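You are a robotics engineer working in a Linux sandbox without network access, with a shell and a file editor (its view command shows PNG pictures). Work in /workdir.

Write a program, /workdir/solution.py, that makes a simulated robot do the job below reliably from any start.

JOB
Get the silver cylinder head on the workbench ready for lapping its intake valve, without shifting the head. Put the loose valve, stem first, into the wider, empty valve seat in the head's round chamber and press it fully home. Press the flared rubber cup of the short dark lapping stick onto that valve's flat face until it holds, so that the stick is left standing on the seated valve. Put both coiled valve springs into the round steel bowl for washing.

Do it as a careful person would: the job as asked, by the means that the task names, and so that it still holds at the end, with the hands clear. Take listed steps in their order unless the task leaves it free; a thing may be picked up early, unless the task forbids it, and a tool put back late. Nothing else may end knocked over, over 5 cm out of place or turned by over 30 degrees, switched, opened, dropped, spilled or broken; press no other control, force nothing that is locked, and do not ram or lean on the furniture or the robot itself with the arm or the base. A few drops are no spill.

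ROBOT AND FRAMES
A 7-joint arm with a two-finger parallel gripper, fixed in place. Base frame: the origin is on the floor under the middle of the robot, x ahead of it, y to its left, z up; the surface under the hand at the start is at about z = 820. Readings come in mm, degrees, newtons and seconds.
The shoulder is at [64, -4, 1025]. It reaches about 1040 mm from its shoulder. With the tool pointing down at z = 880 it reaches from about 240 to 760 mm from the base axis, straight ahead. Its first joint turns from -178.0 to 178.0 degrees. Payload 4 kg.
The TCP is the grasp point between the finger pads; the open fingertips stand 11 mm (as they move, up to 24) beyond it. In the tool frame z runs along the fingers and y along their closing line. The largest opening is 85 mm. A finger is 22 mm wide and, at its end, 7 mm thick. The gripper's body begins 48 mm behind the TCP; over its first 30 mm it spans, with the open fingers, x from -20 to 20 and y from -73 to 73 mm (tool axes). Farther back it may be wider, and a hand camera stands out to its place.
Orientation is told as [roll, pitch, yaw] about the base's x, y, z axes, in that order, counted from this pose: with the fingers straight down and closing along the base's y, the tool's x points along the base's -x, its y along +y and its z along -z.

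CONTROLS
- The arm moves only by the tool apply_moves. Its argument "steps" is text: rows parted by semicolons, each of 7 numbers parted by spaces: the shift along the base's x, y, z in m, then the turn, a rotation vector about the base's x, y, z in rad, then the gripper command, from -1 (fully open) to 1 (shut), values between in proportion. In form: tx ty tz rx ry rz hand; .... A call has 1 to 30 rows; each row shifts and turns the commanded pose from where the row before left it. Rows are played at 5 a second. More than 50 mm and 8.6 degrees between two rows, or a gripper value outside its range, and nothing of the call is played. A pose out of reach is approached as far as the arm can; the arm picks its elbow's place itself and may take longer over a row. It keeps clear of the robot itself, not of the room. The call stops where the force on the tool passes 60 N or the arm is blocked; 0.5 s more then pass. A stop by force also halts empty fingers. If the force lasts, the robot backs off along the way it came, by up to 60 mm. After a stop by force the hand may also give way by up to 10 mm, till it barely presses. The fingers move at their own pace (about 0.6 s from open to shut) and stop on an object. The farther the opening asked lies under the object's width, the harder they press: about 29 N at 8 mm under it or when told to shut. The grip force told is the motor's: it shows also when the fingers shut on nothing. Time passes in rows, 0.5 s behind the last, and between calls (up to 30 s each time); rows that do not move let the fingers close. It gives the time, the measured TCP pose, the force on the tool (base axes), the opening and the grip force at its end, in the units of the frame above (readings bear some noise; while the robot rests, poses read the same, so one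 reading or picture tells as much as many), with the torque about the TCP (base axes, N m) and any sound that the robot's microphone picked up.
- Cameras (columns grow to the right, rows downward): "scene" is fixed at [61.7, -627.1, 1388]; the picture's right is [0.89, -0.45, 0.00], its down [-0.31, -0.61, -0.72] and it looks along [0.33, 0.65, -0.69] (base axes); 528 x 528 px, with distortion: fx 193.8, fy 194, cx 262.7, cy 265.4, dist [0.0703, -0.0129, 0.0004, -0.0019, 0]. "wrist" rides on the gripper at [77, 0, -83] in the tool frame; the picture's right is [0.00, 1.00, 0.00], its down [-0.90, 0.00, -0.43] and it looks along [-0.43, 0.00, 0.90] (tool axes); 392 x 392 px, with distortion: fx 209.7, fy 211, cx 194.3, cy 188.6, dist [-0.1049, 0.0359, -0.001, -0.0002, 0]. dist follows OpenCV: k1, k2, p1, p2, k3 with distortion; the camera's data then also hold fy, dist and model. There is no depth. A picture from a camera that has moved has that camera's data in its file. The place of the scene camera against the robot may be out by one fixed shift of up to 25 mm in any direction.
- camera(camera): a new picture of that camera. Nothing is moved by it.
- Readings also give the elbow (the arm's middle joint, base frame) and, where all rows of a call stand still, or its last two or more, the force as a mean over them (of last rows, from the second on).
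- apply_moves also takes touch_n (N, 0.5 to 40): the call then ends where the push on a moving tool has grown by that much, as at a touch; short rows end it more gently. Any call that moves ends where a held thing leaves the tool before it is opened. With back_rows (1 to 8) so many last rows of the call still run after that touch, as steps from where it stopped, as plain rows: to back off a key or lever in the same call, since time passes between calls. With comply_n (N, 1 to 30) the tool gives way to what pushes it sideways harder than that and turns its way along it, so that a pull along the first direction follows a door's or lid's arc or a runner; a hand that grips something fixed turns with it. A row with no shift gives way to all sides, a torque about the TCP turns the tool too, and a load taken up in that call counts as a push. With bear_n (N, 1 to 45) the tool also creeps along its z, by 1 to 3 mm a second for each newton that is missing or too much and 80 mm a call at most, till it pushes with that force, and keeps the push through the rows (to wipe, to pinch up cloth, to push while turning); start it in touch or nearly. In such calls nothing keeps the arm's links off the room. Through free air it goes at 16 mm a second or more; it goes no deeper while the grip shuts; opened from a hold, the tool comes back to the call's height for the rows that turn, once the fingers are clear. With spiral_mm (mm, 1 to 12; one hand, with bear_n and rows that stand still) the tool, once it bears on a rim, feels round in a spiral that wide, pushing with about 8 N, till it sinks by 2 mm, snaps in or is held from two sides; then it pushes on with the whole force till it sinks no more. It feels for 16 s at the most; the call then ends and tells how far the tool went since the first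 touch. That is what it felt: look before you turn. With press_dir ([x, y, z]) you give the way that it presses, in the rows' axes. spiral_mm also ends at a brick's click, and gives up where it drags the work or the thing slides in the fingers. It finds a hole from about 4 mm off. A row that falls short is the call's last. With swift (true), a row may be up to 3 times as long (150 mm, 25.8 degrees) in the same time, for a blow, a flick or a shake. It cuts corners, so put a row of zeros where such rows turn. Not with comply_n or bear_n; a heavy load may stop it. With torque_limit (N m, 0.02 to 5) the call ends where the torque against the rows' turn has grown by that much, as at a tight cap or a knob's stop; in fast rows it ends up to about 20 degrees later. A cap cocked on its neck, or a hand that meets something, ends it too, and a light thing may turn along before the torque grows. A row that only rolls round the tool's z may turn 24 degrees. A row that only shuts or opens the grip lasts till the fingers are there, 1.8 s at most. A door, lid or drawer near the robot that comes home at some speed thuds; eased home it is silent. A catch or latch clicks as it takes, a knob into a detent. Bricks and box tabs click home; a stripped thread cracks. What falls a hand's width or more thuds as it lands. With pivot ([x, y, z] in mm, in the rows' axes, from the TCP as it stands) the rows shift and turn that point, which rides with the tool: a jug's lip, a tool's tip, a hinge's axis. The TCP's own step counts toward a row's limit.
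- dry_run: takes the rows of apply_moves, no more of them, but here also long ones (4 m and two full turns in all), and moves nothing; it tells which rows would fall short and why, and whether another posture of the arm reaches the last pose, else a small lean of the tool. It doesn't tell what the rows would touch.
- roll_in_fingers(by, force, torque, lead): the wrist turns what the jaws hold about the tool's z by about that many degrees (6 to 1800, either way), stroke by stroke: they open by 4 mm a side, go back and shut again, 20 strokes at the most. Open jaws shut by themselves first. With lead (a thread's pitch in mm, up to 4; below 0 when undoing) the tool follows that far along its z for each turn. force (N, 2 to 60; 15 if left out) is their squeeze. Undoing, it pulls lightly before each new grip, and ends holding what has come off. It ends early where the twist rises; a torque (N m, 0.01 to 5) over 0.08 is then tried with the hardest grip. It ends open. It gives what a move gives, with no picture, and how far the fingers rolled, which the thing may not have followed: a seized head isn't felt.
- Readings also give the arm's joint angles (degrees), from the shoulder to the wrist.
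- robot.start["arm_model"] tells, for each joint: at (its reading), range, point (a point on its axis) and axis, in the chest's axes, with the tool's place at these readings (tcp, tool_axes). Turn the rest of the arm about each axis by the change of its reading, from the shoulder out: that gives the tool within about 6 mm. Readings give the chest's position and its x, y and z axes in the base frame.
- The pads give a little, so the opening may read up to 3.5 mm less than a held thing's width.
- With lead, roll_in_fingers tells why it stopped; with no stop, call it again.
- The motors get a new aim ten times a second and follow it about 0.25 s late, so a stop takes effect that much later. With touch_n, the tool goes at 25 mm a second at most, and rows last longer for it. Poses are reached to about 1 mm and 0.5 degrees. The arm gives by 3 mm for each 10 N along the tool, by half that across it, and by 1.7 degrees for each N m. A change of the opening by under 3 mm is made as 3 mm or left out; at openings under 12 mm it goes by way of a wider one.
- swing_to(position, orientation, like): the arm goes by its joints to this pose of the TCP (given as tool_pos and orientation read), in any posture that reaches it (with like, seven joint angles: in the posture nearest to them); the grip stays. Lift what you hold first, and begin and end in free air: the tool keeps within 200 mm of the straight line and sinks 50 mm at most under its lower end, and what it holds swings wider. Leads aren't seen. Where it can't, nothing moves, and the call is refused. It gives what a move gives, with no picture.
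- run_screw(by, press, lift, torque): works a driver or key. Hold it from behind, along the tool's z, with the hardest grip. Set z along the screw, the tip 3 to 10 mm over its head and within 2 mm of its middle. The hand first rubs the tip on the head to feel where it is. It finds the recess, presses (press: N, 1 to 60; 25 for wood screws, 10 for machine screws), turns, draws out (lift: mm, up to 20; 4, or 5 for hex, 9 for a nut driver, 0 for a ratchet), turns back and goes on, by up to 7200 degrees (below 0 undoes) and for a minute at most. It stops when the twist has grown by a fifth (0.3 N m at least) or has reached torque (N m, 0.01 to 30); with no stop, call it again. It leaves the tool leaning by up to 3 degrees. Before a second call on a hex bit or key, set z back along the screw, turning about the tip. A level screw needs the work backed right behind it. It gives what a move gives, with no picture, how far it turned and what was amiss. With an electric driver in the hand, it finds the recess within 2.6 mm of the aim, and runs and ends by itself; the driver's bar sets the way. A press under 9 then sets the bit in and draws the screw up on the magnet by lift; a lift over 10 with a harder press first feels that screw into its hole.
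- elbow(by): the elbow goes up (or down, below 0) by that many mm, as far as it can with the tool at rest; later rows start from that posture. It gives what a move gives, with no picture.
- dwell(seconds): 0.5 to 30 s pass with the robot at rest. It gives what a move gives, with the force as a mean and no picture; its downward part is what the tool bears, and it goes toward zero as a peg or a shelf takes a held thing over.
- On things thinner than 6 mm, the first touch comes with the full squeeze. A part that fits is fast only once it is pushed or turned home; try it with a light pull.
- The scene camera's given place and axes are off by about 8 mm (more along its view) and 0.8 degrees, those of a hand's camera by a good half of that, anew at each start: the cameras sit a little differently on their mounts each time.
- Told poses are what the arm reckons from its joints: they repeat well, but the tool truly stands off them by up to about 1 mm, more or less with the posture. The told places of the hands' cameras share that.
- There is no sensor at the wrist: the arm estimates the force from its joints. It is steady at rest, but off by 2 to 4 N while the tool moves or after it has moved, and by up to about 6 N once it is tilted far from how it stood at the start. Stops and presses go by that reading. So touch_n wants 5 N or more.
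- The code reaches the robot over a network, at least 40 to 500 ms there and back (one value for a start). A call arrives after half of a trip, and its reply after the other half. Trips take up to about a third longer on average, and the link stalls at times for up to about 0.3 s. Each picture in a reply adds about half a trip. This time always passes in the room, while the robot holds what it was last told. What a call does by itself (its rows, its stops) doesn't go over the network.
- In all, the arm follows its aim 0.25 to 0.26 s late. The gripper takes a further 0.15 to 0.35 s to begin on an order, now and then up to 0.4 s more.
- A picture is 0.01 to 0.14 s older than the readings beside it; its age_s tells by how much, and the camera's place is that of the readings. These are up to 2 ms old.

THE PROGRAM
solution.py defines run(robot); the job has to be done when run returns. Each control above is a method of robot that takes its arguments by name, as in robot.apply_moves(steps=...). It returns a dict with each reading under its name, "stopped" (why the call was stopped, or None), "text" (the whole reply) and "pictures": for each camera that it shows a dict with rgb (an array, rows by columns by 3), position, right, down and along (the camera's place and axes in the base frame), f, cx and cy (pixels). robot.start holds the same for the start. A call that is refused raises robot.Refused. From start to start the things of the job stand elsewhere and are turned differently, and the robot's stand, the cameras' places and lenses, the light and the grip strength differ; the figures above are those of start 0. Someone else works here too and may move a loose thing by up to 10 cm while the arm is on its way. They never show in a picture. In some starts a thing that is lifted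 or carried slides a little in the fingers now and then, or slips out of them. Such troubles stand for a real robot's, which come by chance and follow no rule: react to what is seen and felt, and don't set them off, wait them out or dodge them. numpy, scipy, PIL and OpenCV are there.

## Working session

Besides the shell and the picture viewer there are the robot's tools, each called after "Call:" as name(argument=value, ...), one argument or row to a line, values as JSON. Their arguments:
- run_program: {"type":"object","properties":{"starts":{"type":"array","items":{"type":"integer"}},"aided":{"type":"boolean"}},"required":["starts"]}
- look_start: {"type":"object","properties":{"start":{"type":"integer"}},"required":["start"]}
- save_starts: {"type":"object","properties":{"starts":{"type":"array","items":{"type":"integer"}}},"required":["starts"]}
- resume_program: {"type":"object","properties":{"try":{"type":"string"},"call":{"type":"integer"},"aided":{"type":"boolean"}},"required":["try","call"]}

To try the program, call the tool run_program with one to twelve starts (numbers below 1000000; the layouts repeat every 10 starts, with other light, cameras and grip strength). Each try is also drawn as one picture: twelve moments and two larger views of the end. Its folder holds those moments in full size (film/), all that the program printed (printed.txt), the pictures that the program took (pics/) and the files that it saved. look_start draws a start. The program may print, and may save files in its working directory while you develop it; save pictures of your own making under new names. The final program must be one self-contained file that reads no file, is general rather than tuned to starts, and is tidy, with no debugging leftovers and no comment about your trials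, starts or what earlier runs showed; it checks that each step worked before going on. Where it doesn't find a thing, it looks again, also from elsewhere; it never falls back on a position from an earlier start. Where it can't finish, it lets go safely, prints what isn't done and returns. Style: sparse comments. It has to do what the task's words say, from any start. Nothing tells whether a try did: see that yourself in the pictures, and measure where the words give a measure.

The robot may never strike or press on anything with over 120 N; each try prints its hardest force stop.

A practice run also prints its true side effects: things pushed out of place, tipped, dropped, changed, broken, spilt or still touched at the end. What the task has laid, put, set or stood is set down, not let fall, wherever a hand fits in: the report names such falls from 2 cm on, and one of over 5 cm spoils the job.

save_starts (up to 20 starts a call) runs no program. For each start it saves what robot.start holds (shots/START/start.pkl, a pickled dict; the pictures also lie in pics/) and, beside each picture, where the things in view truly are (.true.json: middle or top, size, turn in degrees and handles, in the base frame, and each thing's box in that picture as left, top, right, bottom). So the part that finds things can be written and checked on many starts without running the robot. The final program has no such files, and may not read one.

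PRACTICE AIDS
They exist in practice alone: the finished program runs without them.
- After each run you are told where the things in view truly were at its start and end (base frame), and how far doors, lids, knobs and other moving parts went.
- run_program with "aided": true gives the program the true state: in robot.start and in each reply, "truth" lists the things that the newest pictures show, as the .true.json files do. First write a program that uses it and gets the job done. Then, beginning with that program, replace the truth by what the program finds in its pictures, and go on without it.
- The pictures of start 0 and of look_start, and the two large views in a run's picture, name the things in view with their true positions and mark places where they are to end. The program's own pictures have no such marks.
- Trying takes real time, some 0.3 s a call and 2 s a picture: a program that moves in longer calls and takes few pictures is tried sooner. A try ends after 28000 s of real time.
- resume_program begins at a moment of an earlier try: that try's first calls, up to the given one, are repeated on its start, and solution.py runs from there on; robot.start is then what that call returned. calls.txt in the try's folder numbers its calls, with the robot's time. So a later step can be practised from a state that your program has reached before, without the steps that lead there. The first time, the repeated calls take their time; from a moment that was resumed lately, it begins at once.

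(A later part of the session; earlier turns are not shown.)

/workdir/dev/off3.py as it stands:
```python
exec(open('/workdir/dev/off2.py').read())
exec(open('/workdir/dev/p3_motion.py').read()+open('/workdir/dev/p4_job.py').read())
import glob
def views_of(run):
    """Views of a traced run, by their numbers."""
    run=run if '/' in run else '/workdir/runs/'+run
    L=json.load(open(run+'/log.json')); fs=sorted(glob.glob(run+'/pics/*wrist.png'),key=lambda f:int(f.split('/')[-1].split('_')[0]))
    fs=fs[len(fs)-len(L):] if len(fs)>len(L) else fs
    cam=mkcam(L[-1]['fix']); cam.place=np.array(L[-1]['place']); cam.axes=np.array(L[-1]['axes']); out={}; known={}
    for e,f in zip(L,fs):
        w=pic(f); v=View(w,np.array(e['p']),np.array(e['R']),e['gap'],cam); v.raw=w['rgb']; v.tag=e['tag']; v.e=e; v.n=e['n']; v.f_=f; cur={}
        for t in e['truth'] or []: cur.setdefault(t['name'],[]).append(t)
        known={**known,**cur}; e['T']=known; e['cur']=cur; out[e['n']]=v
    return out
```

```bash
cd /workdir; sed -n 1,290p dev/p4_job.py
```

```text
# ---------------------------------------------------------------- the job

SWEEPS = [(460, -18, (40, 13, -14, -41)), (560, -42, (-45, -20, 5, 30, 55)), (380, -12, (75, 45, 15, -15, -45, -70))]
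HEAD_STANDS = [(210, 0, -25), (140, 0, -40), (160, -80, -20), (160, 80, -20), (170, 0, 0), (160, 40, -45), (160, -40, -45)]
PART_STANDS = [(225, 35, -42), (225, -50, -10), (225, -35, -42), (225, 50, -10), (225, 0, -25), (225, 20, -55),
               (225, -20, -55), (225, 90, -10), (225, -90, -10)]
SEAT_STANDS = [(175, 0, -22), (175, 40, -25), (175, -40, -25), (200, 0, -35)]
SIDE_STANDS = [(185, 35, -55), (185, -35, -55), (185, 0, -55), (225, 60, -50), (225, -60, -50)]
TOP_STANDS = [(225, 0, -18), (225, 40, -25), (225, -40, -25), (225, 90, -18), (225, -90, -18), (225, 0, -5)]
FOUND = 0.4


class Job:
    def __init__(self, robot):
        self.robot = robot
        self.bench = Bench(robot.start["pictures"]["scene"]["position"])
        self.arm = Arm(robot, self.bench)
        self.overview, self.last_seen = [], {}

    # finding things

    def sweep(self, radius, lean, bearings):
        """Pictures from an arc high over the bench."""
        arm, views = self.arm, []
        for angle in bearings:
            p, R = SHOULDER + radius * heading(angle) + (self.bench.z + 290 - SHOULDER[2]) * Z, tool_axes(angle + 180, lean)
            path = self.bench.clearance(arm.points(p, R)) > 60 and arm.plan([[(p, R)]])[0]
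            if path:
                arm.follow(path)
                views.append(arm.view())
        return views

    def unwind(self):
        """Rises and takes up the posture that leaves every joint room."""
        arm, top = self.arm, self.bench.z + 290
        rise = np.arange(arm.p[2] + 25, top - 30, 25)
        arm.play(arm.rows([within_reach(np.r_[arm.p[:2], z], arm.R) for z in rise], 30))
        p = SHOULDER + 460 * heading(np.clip(bearing(arm.p - SHOULDER), -40, 40)) + (top - SHOULDER[2]) * Z
        arm.swing(p, tool_axes(easy_yaw(p), -18))

    def find_head(self):
        bench = self.bench
        self.unwind()
        for sweep, rise in itertools.product(SWEEPS, (0, 35, -35)):
            if rise == 0:
                views = self.sweep(*sweep)
                self.overview += views
            fits = [head_in(view, BENCH_Z + HEAD_HEIGHT + rise, range(0, 360, 4)) for view in views]
            pose, share = max(fits, key=lambda fit: fit[1], default=(None, 0))
            if share > 0.45:
                bench.head = pose
                close = self.arm.look(pose[:3], HEAD_STANDS, 5)
                if self.calibrate(close):
                    self.overview += close[:2]
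                    self.find_tray(self.overview)
                    bench.bowl = next(iter(self.rough_bowls(self.overview)), None)
                    return True
                bench.head = None
        return False

    def calibrate(self, views):
        """Fits the head's pose and the camera's mount together, beginning from where each view has the head."""
        bench, camera = self.bench, self.arm.camera
        camera.fix, marks = np.zeros(6), []
        for view in views:
            pose, share = head_in(view, bench.head[2], bench.head[3] + np.array([-3, 0, 3]), bench.head)
            if share > 0.45:
                marks.append((view, flat_outline(HEAD, pose, view)[0]))
        if len(marks) < 3:
            return False

        def outline(x, view):
            camera.fix = x[4:10]
            uv, normal, sign = flat_outline(HEAD, x[:4], view)
            return uv + normal * (sign * x[10])[:, None], normal, sign

        def misfit(x):
            return np.concatenate([(outline(x, view)[0] - uv).ravel() for view, uv in marks] + [(x / sigma)[4:]])

        sigma = np.array([20, 20, 15, 10, 5, 5, 10, 0.6, 0.6, 0.6, 1])
        x = optimize.least_squares(misfit, np.r_[bench.head, np.zeros(7)], loss="soft_l1", x_scale=sigma).x
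        x, share = fit_edges(outline, x, sigma, views, (4, 3, 2))
        x, _ = fit_edges(outline, x, sigma, views + self.overview, (3, 2, 2, 2))
        camera.fix = x[4:10] * (share > 0.7)
        if share > 0.7:
            bench.head, bench.z = x[:4], x[2] - HEAD_HEIGHT
        return share > 0.7

    def refit_head(self, views):
        """The head's pose as it appears from where the hand now is."""
        pose, share = fit_flat(HEAD, self.bench.head, (2, 2, 0.5, 0.5), views)
        return pose if share > 0.4 else self.bench.head

    def find_tray(self, views, near=None):
        found = [(score, view, pose) for view in views
                 for score, pose in find_flat(TRAY, self.bench.z + TRAY_HEIGHT, view, range(0, 180, 4), 2.0, 1, near)]
        score, view, pose = max(found, key=lambda f: f[0], default=(0, None, None))
        if score > 0.52:
            self.bench.tray = fit_flat(TRAY, pose, (10, 10, 0.01, 5), [view])[0]

    def rough_bowls(self, views, least=0.42, near=None):
        z, poses = self.bench.z + BOWL_HEIGHT, []
        found = [f for view in views for f in find_flat(BOWL_RIM, z, view.steel(), [0], 2.0, 2, near)]
        for score, pose in sorted(found, key=lambda f: -f[0]):
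            if score > least and all(apart(pose, other) > 60 for other in poses):
                poses.append(pose)
        return poses

    def bowl_places(self):
        if self.bench.bowl is not None:
            yield self.bench.bowl
        for sweep in SWEEPS:
            yield from self.rough_bowls(self.sweep(*sweep))[:3]

    def bowl_in(self, view, near):
        """The bowl's pose from a picture that looks into it, or None."""
        bench = self.bench
        for _, pose in find_flat(BOWL_FLOOR, bench.z + 4, view, [0], 2.0, 2, near):
            pose, share = fit_flat(BOWL_FLOOR, pose, (5, 5, 0.01, 0.01), [view])
            pose[2] = bench.z + BOWL_HEIGHT
            rim = contrast(view.steel(), *flat_outline(BOWL_RIM, pose, view), 3 * view.scale(pose[:3]))
            if share > 0.4 and (rim is None or rim[0] > 0.15):
                return pose
        return None

    def look_into_bowl(self):
        """Finds the bowl anew and returns the springs in it."""
        bench = self.bench
        for guess in self.bowl_places():
            for _ in range(2):
                views = self.clear_views(self.arm.look(np.r_[guess[:2], bench.z + 30], TOP_STANDS, 2))
                pose = next((p for p in (self.bowl_in(v, guess) for v in views[::-1]) if p is not None), None)
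                if pose is not None and apart(pose, guess) < 30:
                    springs = [p for p in self.candidates("spring", views, pose) if p.score > FOUND and apart(p.middle, pose) < 62]
                    bench.bowl = pose
                    bench.note("spring", springs, pose, 160)
                    return springs
                guess = next(iter(self.rough_bowls(views)), None) if pose is None else pose
                if guess is None:
                    break
                bench.bowl = guess
        raise Stuck("the bowl is not to be found")

    def clear_views(self, views):
        """Copies of the views with the head and the held part left out."""
        views = [copy.copy(view) for view in views]
        for view in views:
            for low, high in HEAD_BOXES:
                view.hide(to_base(self.bench.head, corners(*zip(low, high))))
            if self.arm.held:
                view.hide(view.p + self.arm.held.points() @ view.R.T)
        return views

    def candidates(self, kind, views, near=None):
        """Possible parts of a kind in the views, the likeliest first."""
        bench, rough = self.bench, []
        for rest, view in itertools.product((r for r in RESTS if r.kind == kind), views):
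            for pose in rough_poses(rest, view, bench.z + 1, near):
                part = Part(rest, pose[[0, 1, 3]], bench.floor_at(pose))
                if 200 < apart(pose, SHOULDER) < 950 and part.rate([view]) > 0.12 and part.fit([view]) > 0.25:
                    part.score += part.rate(views)
                    rough.append(part)
        parts = distinct(rough, lambda a, b: a.rest is b.rest and apart(a.at(0), b.at(0)) < 6)[:10]
        for part in parts:
            part.fit(views)
        return distinct(parts, lambda a, b: line_distance(a.middle, b.at(0), b.at(b.body.length)) < 16)

    def inspect(self, kind, place):
        """Looks closely at a place; returns the parts of a kind there that are still to be fetched."""
        bench, place = self.bench, np.r_[place[:2], self.bench.z + 20]
        views = self.clear_views(self.arm.look(place, PART_STANDS, 2))
        if bench.tray is None or apart(place, bench.tray) < 200:
            self.find_tray(views, place)
        parts = [part for part in self.candidates(kind, views, place) if part.score > FOUND]
        parts = parts[:2 if kind == "spring" else 1]
        bench.note(kind, parts, place, 120 if kind == "spring" else np.inf)
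        return [part for part in parts if self.wanted(part)]

    def wanted(self, part):
        return part.kind != "spring" or not self.bench.in_bowl(part.middle)

    def places(self, kind):
        """Places worth a close look: where it last was, then what ever wider searches turn up."""
        if kind in self.last_seen:
            yield self.last_seen.pop(kind)
        for views in itertools.chain([self.overview], (self.sweep(*sweep) for sweep in SWEEPS)):
            parts = [p for p in self.candidates(kind, self.clear_views(views)) if p.score > 0.25 and self.wanted(p)]
            yield from (part.middle for part in parts[:2])

    def find(self, kind):
        for place in self.places(kind):
            parts = self.inspect(kind, place)
            if parts and apart(parts[0].middle, place) > 70:
                parts = self.inspect(kind, parts[0].middle)
            if parts:
                return parts
        raise Stuck(f"the {kind} is not to be found")

    def bare_places(self, near):
        """Places within easy reach where the overview shows nothing but wood, the barest and nearest first."""
        angles = bearing(self.bench.head[:3] - SHOULDER) + np.arange(-32, 33, 4)
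        places = np.vstack([SHOULDER + r * heading(angles) for r in range(400, 641, 40)])
        places[:, 2] = self.bench.z
        disc = np.vstack([r * heading(np.arange(0, 360, 15)) for r in (12, 28, 44, 60)])
        pixels = [(view, view.project(places[:, None] + disc)) for view in self.overview]
        seen = np.array([view.shows(uv) for view, uv in pixels])
        tint = np.array([view.tint(uv) for view, uv in pixels])
        wood = seen & (np.linalg.norm(tint - np.median(tint[seen], 0), axis=-1) < 0.1)
        bareness = wood.sum((0, 2)) / (seen.sum((0, 2)) + 5)
        return places[np.argsort(np.linalg.norm(places - near, axis=1) / 3000 - bareness)[:8]]

    # taking and leaving things

    def grasps(self, part):
        """The ways to grip a part that leave room for the hand, the best first: (poses, width, opening)."""
        bench, width, yaw = self.bench, WIDTHS[part.kind], part.x[2]
        if part.rest.grip is None or min(bench.clearance(part.points() + rise * Z, part) for rise in (30, 50, 70)) < -2:
            return []
        point = part.at(part.rest.grip)
        if part.standing:
            turns = [(easy_yaw(point) + spin, lean, width, abs(lean + 12) / 5)
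                     for spin in range(-150, 151, 15) for lean in (0, -12, -20, -27, -35)]
        elif part.kind == "spring":
            turns = [(yaw + flip, lean, part.body.length if flip % 180 else width, flip % 180 / 9 + abs(lean) / 5)
                     for flip in (0, 90, 180, 270) for lean in (0, -12, 12, -25, 25)]
        else:
            turns = [(yaw + 180, lean, width, abs(lean + 27) / 2)
                     for lean in (-17, -22, -27, -33, -40) if workable(90 + part.rest.pitch + lean)]
            turns += [(yaw + flip, lean, width, 40 - flip / 20 + abs(lean) / 3)
                      for flip in (0, 180) for lean in (0, -12, 12, -25, 25, -40, 40)]
        rated, depth = [], max(0.8 * (point[2] - part.floor), point[2] - part.floor - 2.5)
        for yaw, lean, width, cost in turns:
            R = tool_axes(yaw, lean)
            slope = abs(R[2, 0]) + 1e-6
            inset = min(11, depth / 2 / slope)
            cover = min(11.7, (depth - inset * slope) / -R[2, 2])
            p = point - R @ [np.sign(R[2, 0]) * (inset - 11), 0, fingertip(width) - cover]
            rooms = {slack: min(bench.clearance(self.arm.points(p + rise * Z, R, width + slack), part)
                                for rise in (0, 15, 35, 55)) for slack in (20, 13, 8)}
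            merits = [(min(room, 12) + slack / 3, slack) for slack, room in rooms.items() if room > 1.5]
            if merits:
                merit, slack = max(merits)
                cost += abs(wrap(yaw - easy_yaw(point))) / 40 - merit
                rated.append((cost, ([(p + 50 * Z, R), (p, R)], width, width + slack)))
        return cheapest(rated)

    def grasp(self, part):
        """Takes a part up; None if there is no way to grip it, False if the try failed."""
        arm = self.arm
        options = self.grasps(part)
        arm.opening = WIDTHS[part.kind] + 20
        path, poses = arm.plan(option[0] for option in options)
        if path is None:
            return None
        _, width, opening = next(option for option in options if option[0] is poses)
        arm.follow(path)
        self.last_seen[part.kind] = part.middle
        before, view = copy.copy(part), arm.view()
        if part.fit([view], (5, 3, 2, 2)) < 0.12 or apart(part.middle, before.middle) > 6:
            return False
        spin = turn(Z, 0 if part.standing else part.x[2] - before.x[2])
        p = part.at(part.rest.grip) + spin @ (poses[1][0] - before.at(part.rest.grip))
        R = spin @ poses[1][1]
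        arm.grip(opening)
        arm.settle(p + 45 * Z, R, 0.8)
        if not arm.feel(p + 3 * Z, R, 8, 5):
            arm.settle(p, R, 0.6)
        if arm.p[2] < p[2] + 6:
            arm.grip(0)
            if abs(arm.gap - width) < 3:
                self.bench.parts.remove(part)
                arm.held = Held(part, arm.p, arm.R)
                arm.shift(45 * Z, 10)
                return True
            arm.grip(opening)
        arm.shift(50 * Z)
        return False

    def nudge(self, part):
        """Pushes a part that cannot be gripped toward free bench with the shut fingers; one that stands topples."""
        arm, bench, body, rated = self.arm, self.bench, part.body, []
        spots = [0.35 * body.length] if part.standing else [s for s in (2, body.length - 1) if body.radius(s) > 4]
        home = self.bare_places(part.middle)[0]
        for way in heading(np.arange(0, 360, 30)):
            free = [bench.clearance(part.points() + k * way, part) for k in (0, 15, 30, 60, 90)]
            strays = apart(part.middle + 60 * way, home) > max(apart(part.middle, home) - 10, 200)
            if min(free) < min(free[0], 5) - 3 or strays and free[0] > 30:
                continue
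```

```bash
cd /workdir; sed -n 290,570p dev/p4_job.py; cat dev/trace.py
```

```text
                continue
            for s, spin, lean in itertools.product(spots, range(-120, 121, 30), (0, -25, -45)):
                point = part.at(s)
                R = tool_axes(easy_yaw(point) + spin, lean)
                tips = corners((-11, 11), (-7.5, 7.5), (fingertip(0),)) @ R.T
                p = point - tips.mean(0) - way * (body.radius(s) + np.ptp(tips @ way) / 2 + 5)
                p[2] = max(part.floor + 2.5, point[2] - 8) - tips[:, 2].min()
                over, end = p - 60 * R[:, 2], p + 65 * way
                room = min(bench.clearance(arm.points(q, R, 0)) for q in np.r_[np.linspace(p, over, 4), [over + 40 * Z]])
                if room > 2 and all(bench.clearance(arm.points(q, R, 0), part) > 2 for q in np.linspace(end, p, 3, False)):
                    cost = abs(spin) / 20 - lean / 5 - min(room, 8) - min(free[-1], 60) / 2 - 10 * way @ unit(home - point)
                    rated.append((cost, [(over, R), (p, R), (end, R)]))
        arm.opening = 0.0
        _, start, end = arm.travel(cheapest(rated))
        if not arm.feel(*start, 8, 5):
            arm.feel(*end, 9, 5)
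        self.last_seen[part.kind] = part.middle + arm.p - start[0]
        arm.shift(-50 * arm.R[:, 2])

    def fetch(self, kind):
        """Finds a part and takes it up; one that rests awkwardly is first moved to a better place."""
        for _ in range(8):
            parts = self.find(kind)
            taken = next((result for result in map(self.grasp, parts) if result is not None), None)
            if taken is None:
                self.unwind()
                taken = self.grasp(parts[0])
            if taken is None:
                self.nudge(parts[0])
            elif taken:
                if kind == "spring" or self.arm.held.part.standing or workable(self.arm.held.x[3]):
                    return
                self.put_aside()
        raise Stuck(f"the {kind} could not be gripped")

    def resting(self, yaw, middle, floor):
        """The pose in which the held part rests on a floor as it did before."""
        held = self.arm.held
        R = turn(Z, yaw) @ turn(Y, held.grip_pivot - held.x[3]) @ held.grip_tilt
        top, axis = held.pose()
        p = np.r_[middle[:2], 0] - R @ (top + axis * held.body.length / 2)
        p[2] = floor + held.part.rest.rise - (R @ top)[2]
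        return p, R

    def set_down(self, p, R, opening):
        """Lowers the held part till it touches, lets go and rises."""
        arm = self.arm
        if not arm.feel(p + 8 * Z, R, 7, 5):
            arm.feel(p - 3 * Z, R, 5, 1.2)
        arm.grip(opening)
        arm.shift(70 * Z)

    def put_aside(self):
        """Sets the held part down on bare bench, pointing away from the robot where it can."""
        arm, held, rated = self.arm, self.arm.held, []
        for (rank, place), spin in itertools.product(enumerate(self.bare_places(held.part.middle)), range(-150, 151, 30)):
            p, R = self.resting(easy_yaw(place) + spin, place, self.bench.z)
            askew = 0 if held.part.standing else wrap(bearing(R @ held.pose()[1]) - bearing(place - SHOULDER))
            room = min(self.bench.clearance(arm.points(p, R)), 50)
            if room > 5:
                rated.append(((abs(askew) + 0.5 * abs(spin)) / 4 + 2 * rank - room, [(p + 40 * Z, R), (p, R)]))
        pose = arm.travel(cheapest(rated))[1]
        self.last_seen[held.part.kind] = pose[0]
        self.set_down(*pose, arm.gap + 15)

    def line_up(self, spot):
        """Turns the held part upright and measures it against the head's bare top.

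        Returns the tool pose that puts its lower end on a spot of the head.
        """
        arm, held, head = self.arm, self.arm.held, self.bench.head
        for _ in range(3):
            steep = held.x[3] > 20
            spins = (-120, 120, -150, 150, -170, 170, -100, 100) if steep else (wrap(yaw_of(arm.R) - easy_yaw(arm.p)), 0, 40, -40)
            options = []
            for spin in spins:
                R = held.upright(easy_yaw(head[:3]) + spin)
                ray = R @ (held.end - arm.camera.mount()[0])
                ahead = unit(ray * [1, 1, 0])
                start = to_base(head, BARE_PATCH) + ray * 25 / min(ray[2], -40) - R @ held.end
                end = to_base(head, spot) - R @ held.end - (22 if held.part.kind == "valve" else 0) * Z
                body = hand_points(round(arm.gap))
                if self.bench.clearance(end + body[body[:, 2] < -30] @ R.T) > 6:
                    options.append([(start - 14 * ahead, R), (start, R), (start + 14 * ahead, R), (end, R)])
            poses, views = arm.travel(options), []
            for pose in poses[:3]:
                arm.follow([pose])
                views.append(arm.view())
            before = held.x.copy()
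            if not held.measure(views):
                raise Stuck(f"the {held.part.kind} does not sit in the fingers as it should")
            if np.abs(held.x - before)[3:].max() < 4:
                break
        R = held.upright(yaw_of(arm.R))
        return to_base(self.refit_head(views), spot) - R @ held.end, R

    # the valve

    def seat_is_filled(self):
        """Compares the intake seat with the face of the exhaust valve beside it."""
        bench = self.bench
        views = self.arm.look(bench.head[:3], SEAT_STANDS, 1)
        if not views:
            raise Stuck("the head cannot be looked at")
        bench.head = self.refit_head(views)
        disc = np.vstack([r * heading(np.arange(0, 360, 20)) for r in (2, 4, 6, 8)])
        intake, exhaust = (views[0].read(views[0].gray, views[0].project(to_base(bench.head, c + disc))) for c in (SEAT, EXHAUST))
        return np.percentile(intake, 25) > 0.7 * np.median(exhaust)

    def find_guide(self, p, R, misses):
        """Pecks at the likeliest spots around p till the stem goes into the valve guide."""
        arm = self.arm
        spots = np.array(list(itertools.product(np.arange(-4, 4.1, 0.2), repeat=2))) @ [X, Y]
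        spread = (spots @ R[:, 1] / 0.6) ** 2 + (spots @ np.cross(R[:, 1], Z) / 1.0) ** 2
        catches = np.linalg.norm(spots[:, None] - spots, axis=2) < 0.7
        arm.settle(np.r_[p[:2], arm.p[2]], R, 1.0)
        arm.settle(p + 36 * Z, R)
        if not arm.sink(32):
            return False
        for _ in range(9):
            missed = sum(np.linalg.norm(spots - miss, axis=1) < 0.7 for miss in misses)
            belief = (1 + spread / 4) ** -3 * 0.15 ** missed
            arm.settle(p + spots[np.argmax(catches @ belief)] + 3.5 * Z, R, 0.3)
            misses.append((arm.p - p) * [1, 1, 0])
            if arm.sink(10):
                return True
            arm.shift(2 * Z)
        return False

    def insert_valve(self):
        arm, misses = self.arm, []
        for _ in range(3):
            p, R = self.line_up(GUIDE)
            if self.find_guide(p, R, misses):
                fingers = arm.p + finger_parts(arm.gap)[0] @ arm.R.T
                arm.sink(fingers[:, 2].min() - self.bench.head[2] - 1.5)
                arm.grip(34)
                arm.shift(-40 * arm.R[:, 2])
                return
            arm.follow([(np.r_[arm.p[:2], p[2] + 55], arm.R)], 10)
        raise Stuck("the stem does not find the valve guide")

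    def press_valve(self):
        """Presses on the valve's face with the shut fingers; tells whether it lies at the seat's height."""
        arm, head = self.arm, self.bench.head
        p = to_base(head, SEAT + 2 * Y) + fingertip(0) * Z
        yaws = sorted((head[3], head[3] + 180), key=lambda yaw: abs(wrap(yaw - easy_yaw(p))))
        arm.opening = 0.0
        R = arm.travel([(p + 50 * Z, tool_axes(yaw)), (p, tool_axes(yaw))] for yaw in yaws)[0][1]
        arm.settle(p + 40 * Z, R)
        if not arm.feel(p + 6 * Z, R, 7, 4):
            arm.feel(p - 4 * Z, R, 7, 1.2)
        arm.press(22)
        height = arm.p[2] - p[2]
        arm.shift(60 * Z)
        return abs(height) < 2.5

    def seat_valve(self):
        if not self.seat_is_filled():
            self.fetch("valve")
            self.insert_valve()
        return self.seat_is_filled() and self.press_valve()

    # the stick

    def stick_stands(self):
        seat = to_base(self.bench.head, SEAT)
        stick = Part(next(r for r in RESTS if r.kind == "stick" and r.pitch == -90), [*seat[:2], 0], seat[2])
        self.bench.note("stick", [stick], seat, 30)
        views = self.arm.look(stick.middle, SIDE_STANDS, 2)
        if stick.fit(views) > 0.3 and apart(stick.middle, seat) < 5:
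            return True
        self.bench.parts.remove(stick)
        return False

    def stand_stick(self):
        arm = self.arm
        self.fetch("stick")
        p, R = self.line_up(SEAT)
        arm.settle(np.r_[p[:2], arm.p[2]], R, 1.0)
        for offset, force in ((0, 12), (4, 12), (-4, 12), (0, 20)):
            spot = p + offset * np.cross(R[:, 1], Z)
            arm.settle(spot + 14 * Z, R)
            arm.feel(spot - 6 * Z, R, 8, 2)
            sounds = arm.text
            arm.press(force)
            if "snap" in sounds + arm.text:
                break
        else:
            raise Stuck("the cup does not take hold")
        arm.grip(40)
        arm.shift(60 * Z)
        self.last_seen["stick"] = p
        return self.stick_stands()

    # the springs

    def lower_into_bowl(self):
        arm, bench, opening = self.arm, self.bench, self.arm.gap + 11
        for _ in range(4):
            rated, before = [], bench.bowl
            for angle, spin in itertools.product(range(0, 360, 30), range(-90, 91, 30)):
                place = before[:3] + 21 * heading(angle)
                p, R = self.resting(easy_yaw(place) + spin, place, bench.z + 4)
                room = min(bench.clearance(arm.points(p, R, opening)), bench.clearance(arm.points(p, R)))
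                rated.append((abs(spin) / 30 - min(room, 16), [(p + 78 * Z, R), (p, R)]))
            p, R = arm.travel(cheapest(rated))[1]
            seen = self.rough_bowls(self.clear_views([arm.view()]), 0.15, before)[:1]
            if not any(apart(pose, before) < 8 for pose in seen):
                self.look_into_bowl()
                if apart(bench.bowl, before) > 8:
                    continue
                arm.travel([[(p + 78 * Z, R)]])
            self.set_down(p, R, opening)
            return
        raise Stuck("the bowl is not where it was seen")

    def wash_springs(self):
        for _ in range(2):
            if len(self.look_into_bowl()) >= 2:
                return True
            self.fetch("spring")
            self.lower_into_bowl()
        return len(self.look_into_bowl()) >= 2

    # the whole

    def attempt(self, step, tries):
        """Repeats a step till it has worked, with empty fingers after each try."""
        for _ in range(tries):
            for action in (step, self.recover):
                try:
                    if action():
                        return True
                except (Stuck, Dropped, self.robot.Refused) as trouble:
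                    print(f"{action.__name__}: {trouble}")
                    if isinstance(trouble, Dropped):
                        self.last_seen[trouble.kind] = self.arm.p
        return False

    def recover(self):
        if self.arm.held:
            self.put_aside()


def workable(pivot):
    """Whether a part held at this angle to the fingers can be set upright into the head."""
    return 38 < pivot < 73


def cheapest(rated):
    return [option for _, option in sorted(rated, key=lambda pair: pair[0])]


def distinct(parts, same):
    """The parts by falling score, without those that repeat a better one."""
    kept = []
    for part in sorted(parts, key=lambda p: -p.score):
        if not any(same(part, other) for other in kept):
            kept.append(part)
    return kept


def run(robot):
    job = Job(robot)
    head = job.attempt(job.find_head, 2)
    valve = head and job.attempt(job.seat_valve, 4)
    stick = valve and job.attempt(job.stand_stick, 4)
    springs = head and job.attempt(job.wash_springs, 5)
    undone = [what for what, done in (("seating the valve", valve), ("standing the stick on the valve", stick),
                                      ("putting both springs into the bowl", springs)) if not done]
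    print("Not done: " + ", ".join(undone) if undone else "All done.")


# ======== development trace (not part of the final program)
import json as _json, time as _time, pickle as _pickle
np.set_printoptions(precision=2, suppress=True, linewidth=220)
_S = dict(depth=0, truth={}, pics=[], t=0, stack=[], job=None, cpu=_time.process_time())
_NAMES = {'valve': 'intake valve', 'stick': 'lapping stick', 'spring': 'valve spring'}
def _f(v):
    if isinstance(v, Part):
        s = '%s/%s %s %.2f' % (v.kind, 'S' if v.standing else 'L%d' % v.rest.pitch, np.r_[v.middle, wrap(v.x[2])].round(1), v.score)
        ts = _S['truth'].get(_NAMES[v.kind])
        if ts: s += ' err%s' % min((v.middle - t['centre'] for t in ts), key=np.linalg.norm).round(1)
        return '<' + s + '>'
    if isinstance(v, View): return 'V%d' % getattr(v, 'n', -1)
    if isinstance(v, np.ndarray) and v.shape == (3, 3):
        return 'R(%.0f,%.1f)' % (wrap(yaw_of(v)), -np.degrees(np.arctan2(v[2, 0], -v[2, 2])))
    if isinstance(v, (list, tuple)): return '[' + ', '.join(_f(a) for a in v[:3 if v and isinstance(v[0], Part) else 6]) + ']'
    if isinstance(v, (float, np.floating)): return '%.2f' % v
    return str(v)
import builtins as _b
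def _say(*a):
    with open('trace.txt', 'a') as f: f.write('%6.1f ' % _S['t'] + ' ' * _S['depth'] + ' '.join(_f(x) for x in a) + '\n')
def print(*a): _b.print(*a); _say('PRINT', *a)
def _wrapm(cls, name, pre=True, post=None):
    f = getattr(cls, name)
    @functools.wraps(f)
    def g(self, *a, **k):
        if pre: _say(name, *a)
        _S['depth'] += 1; _S['stack'].append(name)
        try: r = f(self, *a, **k)
        finally: _S['depth'] -= 1; _S['stack'].pop()
        if r is not None or post: _say(' =', name, *([] if pre else a), '->', r, *(post(self, *a) if post else ()))
        return r
    setattr(cls, name, g)
_take = Arm.take
def _take2(self, r):
    _S['t'] = r['t']; _S['reply'] = r
    if _S['job'] and ('heard' in r['text'] or 'reach' in r['text'] or (r['stopped'] and 'as much as was asked' not in r['stopped'])):
        _say('!!', r['tool_pos'], r['ft_force'], r['finger_gap'], [l[:110] for l in r['text'].split('\n') if not l.startswith(('t:', 'tool_pos', 'orient', 'ft_', 'finger', 'gripper_f', 'joint', 'elbow', 'chest', 'truth'))])
    _take(self, r)
Arm.take = _take2
def _view(self):
    r = self.robot.camera(camera='wrist'); pic = r['pictures']['wrist']; cur = {}
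    for t in r.get('truth') or []: cur.setdefault(t['name'], []).append(t)
    _S['truth'].update(cur)
    v = View(pic, self.p, self.R, self.gap, self.camera); v.n = len(_S['pics']) + 1
    _S['pics'].append(dict(n=v.n, tag='/'.join(_S['stack']), p=self.p.tolist(), R=self.R.tolist(), gap=self.gap, t=_S['t'], q=_S['reply']['joint angles'], truth=r.get('truth'), fix=self.camera.fix.tolist(),
        held=None if not self.held else [self.held.part.kind] + self.held.x.tolist(), head=None if self.bench.head is None else self.bench.head.tolist(),
        place=self.camera.place.tolist(), axes=self.camera.axes.tolist(), res=(np.array(pic['position']) - self.p - self.R @ self.camera.place).tolist()))
    _json.dump(_S['pics'], open('log.json', 'w'))
    if v.n > _S.get('limit', 130): raise _Enough
    return v
Arm.view = _view
def _held_err(self, *a):
    job = _S['job']; ts = _S['truth'].get(_NAMES[self.part.kind]); top, axis = self.pose(); v = a[0][-1]
    mid = v.p + v.R @ (top + axis * self.body.length / 2)
    return [self.x] + ([] if not ts else ['err', mid - ts[0]['centre'], 'tilt', ts[0]['tilt'], np.degrees(np.arccos(-(v.R @ axis)[2]))])
for _n in ('find_head', 'seat_valve', 'stand_stick', 'wash_springs', 'fetch', 'nudge', 'inspect', 'grasp', 'put_aside', 'line_up', 'find_guide', 'press_valve', 'lower_into_bowl', 'unwind', 'look_into_bowl'):
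    _wrapm(Job, _n)
for _n in ('candidates', 'rough_bowls', 'bowl_in', 'seat_is_filled', 'stick_stands', 'refit_head', 'sweep'):
    _wrapm(Job, _n, False)
_wrapm(Job, 'calibrate', False, lambda s, *a: [s.bench.head, s.arm.camera.fix])
_wrapm(Job, 'find_tray', False, lambda s, *a: [s.bench.tray])
_wrapm(Job, 'set_down', True)
_wrapm(Held, 'measure', False, _held_err)
_wrapm(Part, 'fit', False) if False else None
_wrapm(Arm, 'sink', False, lambda s, *a: [s.p, _S['reply']['ft_force']])
_wrapm(Arm, 'feel', False, lambda s, *a: [s.p, _S['reply']['ft_force']])
_wrapm(Arm, 'press', False, lambda s, *a: [s.p, _S['reply']['ft_force']])
_wrapm(Arm, 'grip', False, lambda s, *a: [s.gap, s.p, s.R])
_fit = Part.fit
def _fit2(self, views, *a):
    r = _fit(self, views, *a)
    if _S['stack'][-1] in ('grasp', 'stick_stands'): _say('fit', views, self)
    return r
Part.fit = _fit2
_init = Job.__init__
def _init2(self, robot):
    _init(self, robot); _S['job'] = self
Job.__init__ = _init2
_run = run
class _Enough(Exception): pass
def run(robot):
    try: _run(robot)
    except _Enough: print('GAVE UP (picture limit)')
    print('cpu', round(_time.process_time() - _S['cpu']), 'pics', len(_S['pics']))
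```

```bash
cd /workdir; ls runs | tail -30; grep -n "stick_stands\|PRINT\|fit \[" runs/024_start108/trace.txt | head -40; echo; grep -n -B12 -A3 "did not get" runs/024_start108/trace.txt | cut -c1-260 | head -60
```

```text
022_start50
022_start51
022_start52
022_start53
022_start54
022_start55
022_start56
022_start57
022_start58
022_start59
022_start60
022_start63
023_start70
023_start71
023_start73
023_start74
023_start75
023_start79
024_start100
024_start101
024_start102
024_start103
024_start104
024_start105
024_start106
024_start107
024_start108
024_start109
024_start113
024_start123
17:  94.9    fit [V13] <valve/L-8 [ 571.3 -351.9  826.6  -20.4] 0.60 err[ 0.3  1.1 -0.4]>
48: 226.0    fit [V20] <stick/S [ 700.  -329.3  852.1    0. ] 0.48 err[ 0.   0.7 -0.9]>
61: 272.2   fit [V24, V25] <stick/S [ 523.7 -192.8  933.9    0. ] 0.25 err[ 0.7  0.2 -1.1]>
62: 272.2   = stick_stands -> False
88: 395.0    fit [V42] <stick/L2 [464.9 281.5 826.5 106.4] -0.00 err[ -58.1  474.5 -108.5]>
139: 675.3 PRINT stand_stick: the arm did not get where it was sent
172: 849.2    fit [V109] <stick/L2 [507.9 144.9 826.5  79.9] 0.20 err[ -15.1  337.9 -108.5]>
200:1000.0 PRINT GAVE UP (picture limit)
201:1000.0 PRINT cpu 241 pics 131

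127- 609.6     = candidates stick [V72, V73] [ 391.29 -568.94  839.13] -> [<stick/L2 [ 348.6 -596.7  828.5   92.4] 0.36 err[-174.4 -403.7 -106.5]>, <stick/S [ 377.8 -534.2  854.1    0. ] 0.28 err[-145.2 -341.2  -80.9]>, <stick/L2 [ 337.  -492.2  828.5   86. ] 
128- 609.6    = inspect -> []
129- 637.3    = sweep 380 -12 [75, 45, 15, -15, -45, -70] -> [V74, V75, V76, V77, V78, V79]
130- 637.3    = candidates stick [V74, V75, V76, V77, V78, V79] -> [<stick/L2 [479.4 -12.  826.5 -94.1] 0.44 err[ -43.6  181.  -108.5]>, <stick/L2 [600.6 294.7 826.5 -75.3] 0.38 err[  77.6  487.7 -108.5]>, <stick/L2 [498.2 121.6 826.5  67.4] 0.37 err[ -24.8  3
131- 637.3   inspect stick [479.43 -12.03 826.48]
132- 656.5     = candidates stick [V80, V81] [479.43 -12.03 839.13] -> [<stick/L2 [508.8 144.6 826.5  80.1] 0.50 err[ -14.2  337.6 -108.5]>, <stick/L2 [480.5 -10.6 826.5 -92.2] 0.40 err[ -42.5  182.4 -108.5]>, <stick/L2 [634.6 -86.9 826.5 -82.6] 0.37 err[ 111.
133- 656.5    = inspect -> [<stick/L2 [508.8 144.6 826.5  80.1] 0.50 err[ -14.2  337.6 -108.5]>]
134- 656.5   inspect stick [508.82 144.56 826.48]
135- 669.3     = candidates stick [V82, V83] [508.82 144.56 839.13] -> [<stick/L2 [594.3 307.5 826.5 -65.9] 0.42 err[  71.3  500.5 -108.5]>, <stick/L2 [465.2 281.  826.5 108.2] 0.40 err[ -57.8  474.  -108.5]>, <stick/L2 [507.9 143.5 826.5  80. ] 0.39 err[ -15.
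136- 669.3    = inspect -> [<stick/L2 [594.3 307.5 826.5 -65.9] 0.42 err[  71.3  500.5 -108.5]>]
137- 669.3   grasp <stick/L2 [594.3 307.5 826.5 -65.9] 0.42 err[  71.3  500.5 -108.5]>
138- 675.3    !! [562.10, 285.00, 1066.20] [3.20, 2.60, 2.40] 31.50 [the wrist leant on something, up to 40 N, stops so far: 1, stopped in row 8: the arm was blocked; the commanded pose is now the measured one]
139: 675.3 PRINT stand_stick: the arm did not get where it was sent
140- 675.3 stand_stick
141- 675.3  fetch stick
142- 675.3    = candidates stick [V1, V2, V3, V4, V5, V6] -> [<stick/S [ 699.8 -329.2  852.1    0. ] 0.83 err[ 176.8 -136.2  -82.9]>, <stick/L2 [481.3  -3.5 826.5 -96. ] 0.41 err[ -41.7  189.5 -108.5]>, <stick/L2 [606.8 282.  826.5 -83.7] 0.36 err[  83.8  475.
```

```bash
cd /workdir; cut -c1-230 runs/024_start109/trace.txt | grep -v "= sink\|= feel" | head -120; cat dev/cropset.py; cat tmp/c4.py
```

```text
   0.0 find_head
   0.0  unwind
  23.0   = sweep 460 -18 [40, 13, -14, -41] -> [V1, V2, V3]
  54.1   = calibrate [V4, V5, V6, V7, V8] -> True [532.86 278.08 910.37  44.91] [ 3.21 -4.24  2.83 -0.03  0.17 -0.26]
  54.1   = find_tray [V1, V2, V3, V4, V5] -> None [679.57 -42.84 864.37 140.46]
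  54.1   = rough_bowls [V1, V2, V3, V4, V5] -> [[298.47 112.98 879.37   0.  ]]
  54.1  = find_head -> True
  54.1 seat_valve
  62.5    = refit_head [V9] -> [532.89 277.96 910.67  44.88]
  62.5   = seat_is_filled -> False
  62.5  fetch valve
  62.5    = candidates valve [V1, V2, V3, V4, V5] -> [<valve/L-8 [688.2 189.8 827.8  23.8] 0.70 err[ 0.2 -0.2  0.8]>, <valve/L-8 [ 424.3 -274.8  827.8  -42.2] 0.62 err[-263.7 -464.8    0.8]>, <valve/S [ 380.5 -468.8  854.4    0. ]
  62.5   inspect valve [688.24 189.8  827.8 ]
  84.0     = candidates valve [V10, V11] [688.24 189.8  840.37] -> [<valve/S [764.9 299.9 854.4   0. ] 0.59 err[ 76.9 109.9  27.4]>, <valve/L-8 [688.5 189.9 827.8  23.9] 0.59 err[ 0.5 -0.1  0.8]>, <valve/S [624.1 122.5 854.4   0. 
  84.0    = inspect -> [<valve/S [764.9 299.9 854.4   0. ] 0.59 err[ 76.9 109.9  27.4]>]
  84.0   inspect valve [764.91 299.88 854.37]
  97.9     = candidates valve [V12, V13] [764.91 299.88 840.37] -> [<valve/S [766.  293.6 854.4   0. ] 0.51 err[ 78.  103.6  27.4]>, <valve/L-8 [688.6 190.  827.8  24. ] 0.50 err[0.6 0.  0.8]>, <valve/S [617.3 132.1 854.4   0. ] 0
  97.9    = inspect -> [<valve/S [766.  293.6 854.4   0. ] 0.51 err[ 78.  103.6  27.4]>]
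  97.9   grasp <valve/S [766.  293.6 854.4   0. ] 0.51 err[ 78.  103.6  27.4]>
  97.9   unwind
 107.5   grasp <valve/S [766.  293.6 854.4   0. ] 0.51 err[ 78.  103.6  27.4]>
 107.5   nudge <valve/S [766.  293.6 854.4   0. ] 0.51 err[ 78.  103.6  27.4]>
 121.7   inspect valve [763.26 292.19 875.38]
 131.0     = candidates valve [V14, V15] [763.26 292.19 840.37] -> [<valve/L-8 [688.4 190.1 827.8  24. ] 0.52 err[0.4 0.1 0.8]>, <valve/S [762.1 293.3 854.4   0. ] 0.48 err[ 74.1 103.3  27.4]>, <valve/S [615.7 130.1 854.4   0. ] 0
 131.0    = inspect -> [<valve/L-8 [688.4 190.1 827.8  24. ] 0.52 err[0.4 0.1 0.8]>]
 131.0   inspect valve [688.38 190.12 827.8 ]
 143.9     = candidates valve [V16, V17] [688.38 190.12 840.37] -> [<valve/S [764.8 300.1 854.4   0. ] 0.59 err[ 76.8 110.1  27.4]>, <valve/L-8 [688.2 189.9 827.8  24.1] 0.59 err[ 0.2 -0.1  0.8]>, <valve/S [622.5 124.  854.4   0. 
 143.9    = inspect -> [<valve/S [764.8 300.1 854.4   0. ] 0.59 err[ 76.8 110.1  27.4]>]
 143.9   grasp <valve/S [764.8 300.1 854.4   0. ] 0.59 err[ 76.8 110.1  27.4]>
 143.9   unwind
 151.9   grasp <valve/S [764.8 300.1 854.4   0. ] 0.59 err[ 76.8 110.1  27.4]>
 151.9   nudge <valve/S [764.8 300.1 854.4   0. ] 0.59 err[ 76.8 110.1  27.4]>
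 169.9   inspect valve [765.53 234.01 853.38]
 179.2     = candidates valve [V18, V19] [765.53 234.01 840.37] -> [<valve/L-8 [688.5 190.  827.8  24.2] 0.57 err[ 0.5 -0.   0.8]>, <valve/L-8 [757.5 261.1 827.8 -97. ] 0.45 err[69.5 71.1  0.8]>, <valve/S [627.3 115.2 854.4   0. ]
 179.2    = inspect -> [<valve/L-8 [688.5 190.  827.8  24.2] 0.57 err[ 0.5 -0.   0.8]>]
 179.2   inspect valve [688.53 189.96 827.8 ]
 192.7     = candidates valve [V20, V21] [688.53 189.96 840.37] -> [<valve/L-8 [688.2 189.9 827.8  23.9] 0.57 err[ 0.2 -0.1  0.8]>, <valve/S [748.7 220.2 854.4   0. ] 0.26 err[60.7 30.2 27.4]>, <valve/L-8 [754.1 246.2 827.8  79.2]
 192.7    = inspect -> [<valve/L-8 [688.2 189.9 827.8  23.9] 0.57 err[ 0.2 -0.1  0.8]>]
 192.7   grasp <valve/L-8 [688.2 189.9 827.8  23.9] 0.57 err[ 0.2 -0.1  0.8]>
 200.8    fit [V22] <valve/L-8 [688.  189.8 827.8  24.4] 0.51 err[-0.  -0.2  0.8]>
 203.2     = grip 45.00 -> None 45.10 [650.3 172.9 898.6] R(-156,-27.0)
 211.3     = grip 0 -> None 24.30 [650.9 173.5 849.4] R(-156,-26.8)
 213.6    = grasp -> True
 213.6  line_up [ -0.58 -13.13 -32.  ]
 225.3    = measure [V23, V24, V25] -> True [-1.58  0.08 18.59 55.32  0.89] err [-0.73  0.33  0.13] tilt 1 1.33
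 225.3    = refit_head [V23, V24, V25] -> [532.73 278.01 910.13  44.89]
 225.3   = line_up -> [[541.78 252.11 955.21], R(91,55.3)]
 225.3  find_guide [541.78 252.11 955.21] R(91,55.3) []
 277.4   = find_guide -> True
 288.8   = grip 34 -> None 34.40 [541.3 252.1 935.1] R(91,55.6)
 297.1    = refit_head [V26] -> [532.93 278.23 910.76  44.97]
 297.1   = seat_is_filled -> True
 297.1  press_valve
 312.4    = press 22 -> None [540.2 270.1 924.8] [-5.20, -2.60, 21.90]
 314.5   = press_valve -> True
 314.5  = seat_valve -> True
 314.5 stand_stick
 314.5  fetch stick
 314.5    = candidates stick [V1, V2, V3, V4, V5] -> [<stick/S [763.2 297.2 853.4   0. ] 0.81 err[ 6.2 35.2 25.4]>, <stick/L2 [382.6 366.9 827.7 -49. ] 0.44 err[-374.4  104.9   -0.3]>, <stick/S [ 376.4 -314.3  853.4    0. ] 0.31 e
 314.5   inspect stick [763.22 297.23 853.37]
 332.7     = candidates stick [V27, V28] [763.22 297.23 840.37] -> [<stick/L2 [753.6 262.5 827.7  87.1] 0.55 err[-3.4  0.5 -0.3]>, <stick/L2 [610.3 358.8 827.7 -35.5] 0.32 err[-146.7   96.8   -0.3]>, <stick/L2 [657.2 317.  827.7 1
 332.7    = inspect -> [<stick/L2 [753.6 262.5 827.7  87.1] 0.55 err[-3.4  0.5 -0.3]>]
 332.7   grasp <stick/L2 [753.6 262.5 827.7  87.1] 0.55 err[-3.4  0.5 -0.3]>
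 341.6    fit [V29] <stick/L2 [753.4 262.1 827.7  86.4] 0.26 err[-3.6  0.1 -0.3]>
 344.0     = grip 32.00 -> None 32.30 [751.4 232.7 897.5] R(-93,-27.0)
 352.1     = grip 0 -> None 12.50 [751.8 233.2 848.2] R(-93,-27.0)
 354.4    = grasp -> True
 354.4  line_up [ -0.58 -13.13  -8.5 ]
 368.2    = measure [V30, V31, V32] -> True [-12.2   -0.63  17.65  64.04   0.59] err [-0.68  0.13  0.29] tilt 0 1.49
 368.2    = refit_head [V30, V31, V32] -> [532.73 278.28 910.08  44.59]
 368.2   = line_up -> [[523.25 279.27 964.33], R(-29,64.0)]
 381.1   !! [523.00, 279.10, 964.40] [3.70, -0.10, 0.80] 12.00 [heard: snap, stopped in row 10: the force on the tool changed by as much as was asked; the commanded pose now lies on the r]
 383.2   = press 12 -> None [523.2 279.2 964.1] [3.30, -1.40, 11.30]
 385.8   = grip 40 -> None 40.00 [523.  279.1 964.2] R(-29,64.7)
 406.2   fit [V33, V34] <stick/S [542.2 268.6 935.3   0. ] 0.57 err[0.2 0.6 0.3]>
 406.2   = stick_stands -> True
 406.2  = stand_stick -> True
 406.2 wash_springs
 406.2  look_into_bowl
 415.4    = bowl_in V36 [298.47 112.98 879.37   0.  ] -> [297.34 114.26 879.37  -0.  ]
 415.4    = candidates spring [V35, V36] [297.34 114.26 879.37  -0.  ] -> [<spring/S [146.6 237.3 838.4   0. ] 0.71 err[-534.4  313.3   -1.6]>, <spring/L0 [337.7  64.  830.7  38.9] 0.52 err[-343.3  140.    -9.3]>, <spring/L0 [250.
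 415.4   = look_into_bowl -> []
 415.4  fetch spring
 415.4    = candidates spring [V1, V2, V3, V4, V5] -> [<spring/S [714.6 -91.6 840.4   0. ] 0.87 err[0.6 0.4 0.4]>, <spring/S [681.4 -75.4 840.4   0. ] 0.83 err[0.4 0.6 0.4]>, <spring/L0 [344.6 384.9 830.7 114.8] 0.64 err[-336.4  4
 415.4   inspect spring [714.64 -91.58 840.37]
 440.6     = find_tray [V37, V38] [714.64 -91.58 840.37] -> None [678.65 -41.8  864.37 140.55]
 440.6     = candidates spring [V37, V38] [714.64 -91.58 840.37] -> [<spring/S [714.1 -91.6 840.4   0. ] 0.95 err[0.1 0.4 0.4]>, <spring/S [681.  -75.8 840.4   0. ] 0.95 err[-0.   0.2  0.4]>, <spring/S [ 725.  -144.1  840.4    0. 
 440.6    = inspect -> [<spring/S [714.1 -91.6 840.4   0. ] 0.95 err[0.1 0.4 0.4]>, <spring/S [681.  -75.8 840.4   0. ] 0.95 err[-0.   0.2  0.4]>]
 440.6   grasp <spring/S [714.1 -91.6 840.4   0. ] 0.95 err[0.1 0.4 0.4]>
 454.9    fit [V39] <spring/S [713.9 -91.9 840.4   0. ] 0.43 err[-0.1  0.1  0.4]>
 457.3     = grip 40.50 -> None 40.00 [710.6 -91.  910.1] R(172,-12.3)
 468.4     = grip 0 -> None 21.10 [711.6 -91.8 860.4] R(172,-12.0)
 470.8    = grasp -> True
 470.8  lower_into_bowl
 476.9    = rough_bowls [V40] 0.15 [297.34 114.26 879.37  -0.  ] -> [[297.34 114.26 879.37   0.  ]]
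 476.9   set_down [313.47 123.66 862.4 ] R(-153,-12.0) 32.10
 486.4     = grip 32.10 -> None 32.30 [313.5 122.5 862.1] R(-153,-11.9)
 488.5  look_into_bowl
 495.9    = bowl_in V42 [297.34 114.26 879.37  -0.  ] -> [297.67 114.68 879.37  -0.  ]
 495.9    = candidates spring [V41, V42] [297.67 114.68 879.37  -0.  ] -> [<spring/S [313.6 121.4 842.4   0. ] 0.78 err[-2.4 -2.6  0.4]>, <spring/L0 [143.7 240.5 830.7 141.7] 0.69 err[-172.3  116.5  -11.3]>, <spring/L0 [250.  158.
 495.9   = look_into_bowl -> [<spring/S [313.6 121.4 842.4   0. ] 0.78 err[-2.4 -2.6  0.4]>]
 495.9  fetch spring
 495.9   inspect spring [714.13 -91.65 840.37]
 508.9     = find_tray [V43, V44] [714.13 -91.65 840.37] -> None [679.34 -42.6  864.37 140.52]
 508.9     = candidates spring [V43, V44] [714.13 -91.65 840.37] -> [<spring/S [680.9 -76.3 840.4   0. ] 0.95 err[-0.1 -0.3  0.4]>, <spring/S [ 725.1 -145.1  840.4    0. ] 0.52 err[ 44.1 -69.1   0.4]>, <spring/L0 [ 759.5 -102.8  8
 508.9    = inspect -> [<spring/S [680.9 -76.3 840.4   0. ] 0.95 err[-0.1 -0.3  0.4]>, <spring/S [ 725.1 -145.1  840.4    0. ] 0.52 err[ 44.1 -69.1   0.4]>]
 508.9   grasp <spring/S [680.9 -76.3 840.4   0. ] 0.95 err[-0.1 -0.3  0.4]>
 522.7    fit [V45] <spring/S [680.7 -75.7 840.4   0. ] 0.82 err[-0.3  0.3  0.4]>
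 525.1     = grip 40.50 -> None 40.30 [679.3 -76.5 909.8] R(-156,-12.0)
 533.2     = grip 0 -> None 20.00 [678.6 -76.3 860.2] R(-156,-11.9)
 535.5    = grasp -> True
 535.5  lower_into_bowl
 542.4    = rough_bowls [V46] 0.15 [297.67 114.68 879.37  -0.  ] -> [[297.67 114.68 879.37   0.  ], [175.67  16.68 879.37   0.  ]]
 542.4   set_down [274.55 114.79 862.2 ] R(179,-11.9) 31.00
 552.0     = grip 31.00 -> None 31.20 [275.  115.2 861.6] R(179,-12.1)
 554.2  look_into_bowl
 561.8    = bowl_in V48 [297.67 114.68 879.37  -0.  ] -> [297.91 114.31 879.37  -0.  ]
 561.8    = candidates spring [V47, V48] [297.91 114.31 879.37  -0.  ] -> [<spring/S [276.5 115.2 842.4   0. ] 0.97 err[-0.5  0.2  0.4]>, <spring/S [314.1 121.1 842.4   0. ] 0.78 err[-1.9 -2.9  0.4]>, <spring/S [151.  234.4 838.4 
 561.8   = look_into_bowl -> [<spring/S [276.5 115.2 842.4   0. ] 0.97 err[-0.5  0.2  0.4]>, <spring/S [314.1 121.1 842.4   0. ] 0.78 err[-1.9 -2.9  0.4]>]
 561.8  = wash_springs -> True
exec(open('/workdir/dev/off3.py').read())
import pickle
def mkview(d):
    v=View.__new__(View); v.p,v.R,v.f,v.c,v.dist=d['p'],d['R'],d['f'],d['c'],d['dist']; v.camera=mkcam(d['cam'][2]); v.camera.place,v.camera.axes=d['cam'][:2]
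    v.raw=d['raw']; v.rgb=cv2.GaussianBlur(d['raw'].astype(np.float32),(0,0),0.6); v.set_gray(v.rgb.mean(2)); v.open=d['open'].astype(np.float32); v.n=d['n']; return v
K=pickle.load(open('/workdir/tmp/crops.pkl','rb'))
RN=['valveL','valveS','stickS','stickL','springS','springL']
def mkpart(p):
    q=Part(RESTS[p['rest']],p['x'],p['floor']); q.score=p['score']; return q
def report(key):
    for close in (True,False):
        for r in range(6):
            g=lambda lab:[p[key] for p in K if p['rest']==r and p['close']==close and p['label'] in lab and key in p]
            q=lambda a,qs:np.percentile(a,qs) if a else None
            T,F,N=g(('T',)),g(('F','other')),g(('near',))
            print('close' if close else 'wide ','%-7s'%RN[r],'T %3d'%len(T),q(T,[0,3,10,50]),'F %3d'%len(F),q(F,[50,90,98,100]),'near',q(N,[50,100]))
def pick(key,r,lab,n,rev,close=True):
    out=[]
    for p in sorted([p for p in K if p['rest']==r and p['label'] in lab and p['close']==close and key in p],key=lambda p:p[key],reverse=rev):
        if all(p['run']!=q['run'] or apart(p['x'],q['x'])>20 for q in out): out.append(p)
    return out[:n]
def crops(ps,key,k=3,h=32,dots=True):
    ims=[]
    for p in ps:
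        q=mkpart(p); row=[]
        for d in (p['views']*2)[:2]:
            v=mkview(d); uv,n,s=q.body.outline(*q.pose(),v)
            row.append(draw(v,[(uv[~np.isnan(s)][::4],(0,255,0))] if dots else (),k=k,box=(v.project(q.middle),h),label='%s/%d %s %.2f'%(p['run'][-2:],v.n,p['label'],p[key])))
        ims.append(np.vstack(row))
    return ims
exec(open('/workdir/dev/cropset.py').read())
SH={0:[(0,-0.7),(18.4,0.6)],1:[(0,0.3),(48,-0.7)],2:[(0,0.0),(15.35,-0.7),(54,-0.9)],3:[(0,0.6),(15.35,-0.45),(54,-0.9)],4:[(0,-0.8)],5:[(0,-0.8)]}
def likeness(part,view,r,margin=5):
    body=part.body; top,axis=part.pose(); eye=view.pose()[0]
    around=heading(np.arange(0,360,20))[:,:2]@np.linalg.svd(axis[None])[2][1:]
    rims=view.project(top+body.s[:,None,None]*axis+body.r[:,None,None]*around)
    pad=int(margin*view.scale(part.middle))+2
    low=np.floor(rims.min((0,1))).astype(int)-pad; size=np.ceil(rims.max((0,1))).astype(int)+pad-low
    k=3; T=np.zeros((size[1]*k,size[0]*k),np.float32); M=T.copy()
    mids=(body.s[1:]+body.s[:-1])/2
    for i in np.argsort(-np.linalg.norm(top+mids[:,None]*axis-eye,axis=1)):
        hull=cv2.convexHull(np.round(((rims[i:i+2].reshape(-1,2)-low+0.5)*k-0.5)*8).astype(np.int32))
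        shade=[t for s,t in SH[r] if s<=mids[i]][-1]
        cv2.fillConvexPoly(T,hull,shade,8,3); cv2.fillConvexPoly(M,hull,1,8,3)
    T,M=(cv2.resize(a,tuple(size),interpolation=cv2.INTER_AREA) for a in (T,M)); T=cv2.GaussianBlur(T,(0,0),0.9)
    W=cv2.dilate((M>0.3).astype(np.uint8),cv2.getStructuringElement(2,(2*pad+1,2*pad+1)))>0
    uv=np.argwhere(W)[:,::-1]+low; seen=view.shows(uv.astype(float))
    if (seen*M[W]).sum()<0.75*M.sum(): return None
    I=view.read(view.tone,uv[seen].astype(float)); t=T[W][seen]; m=M[W][seen]
    bg=np.median(I[m<0.02]) if (m<0.02).any() else I.mean()
    e=np.clip(I-bg,-1,0.7)
    ncc=(e@t)/np.sqrt((t@t)*(e@e+0.1**2*len(e)))
    return ncc
for p in K:
    q=mkpart(p); m=[a for a in (likeness(q,mkview(d),p['rest']) for d in p['views']) if a is not None]
    p['ncc']=sum(m)/(len(m)+0.3*(len(m)<2)+1e-9)
report('ncc')
sheet(crops(pick('ncc',3,'T',5,False)+pick('ncc',3,('F','other'),5,True)+pick('ncc',0,'T',5,False)+pick('ncc',0,('F','other'),5,True)+pick('ncc',4,'T',3,False)+pick('ncc',4,('F','other'),4,True)+pick('ncc',5,('F','other'),3,True),'ncc'),10)
```

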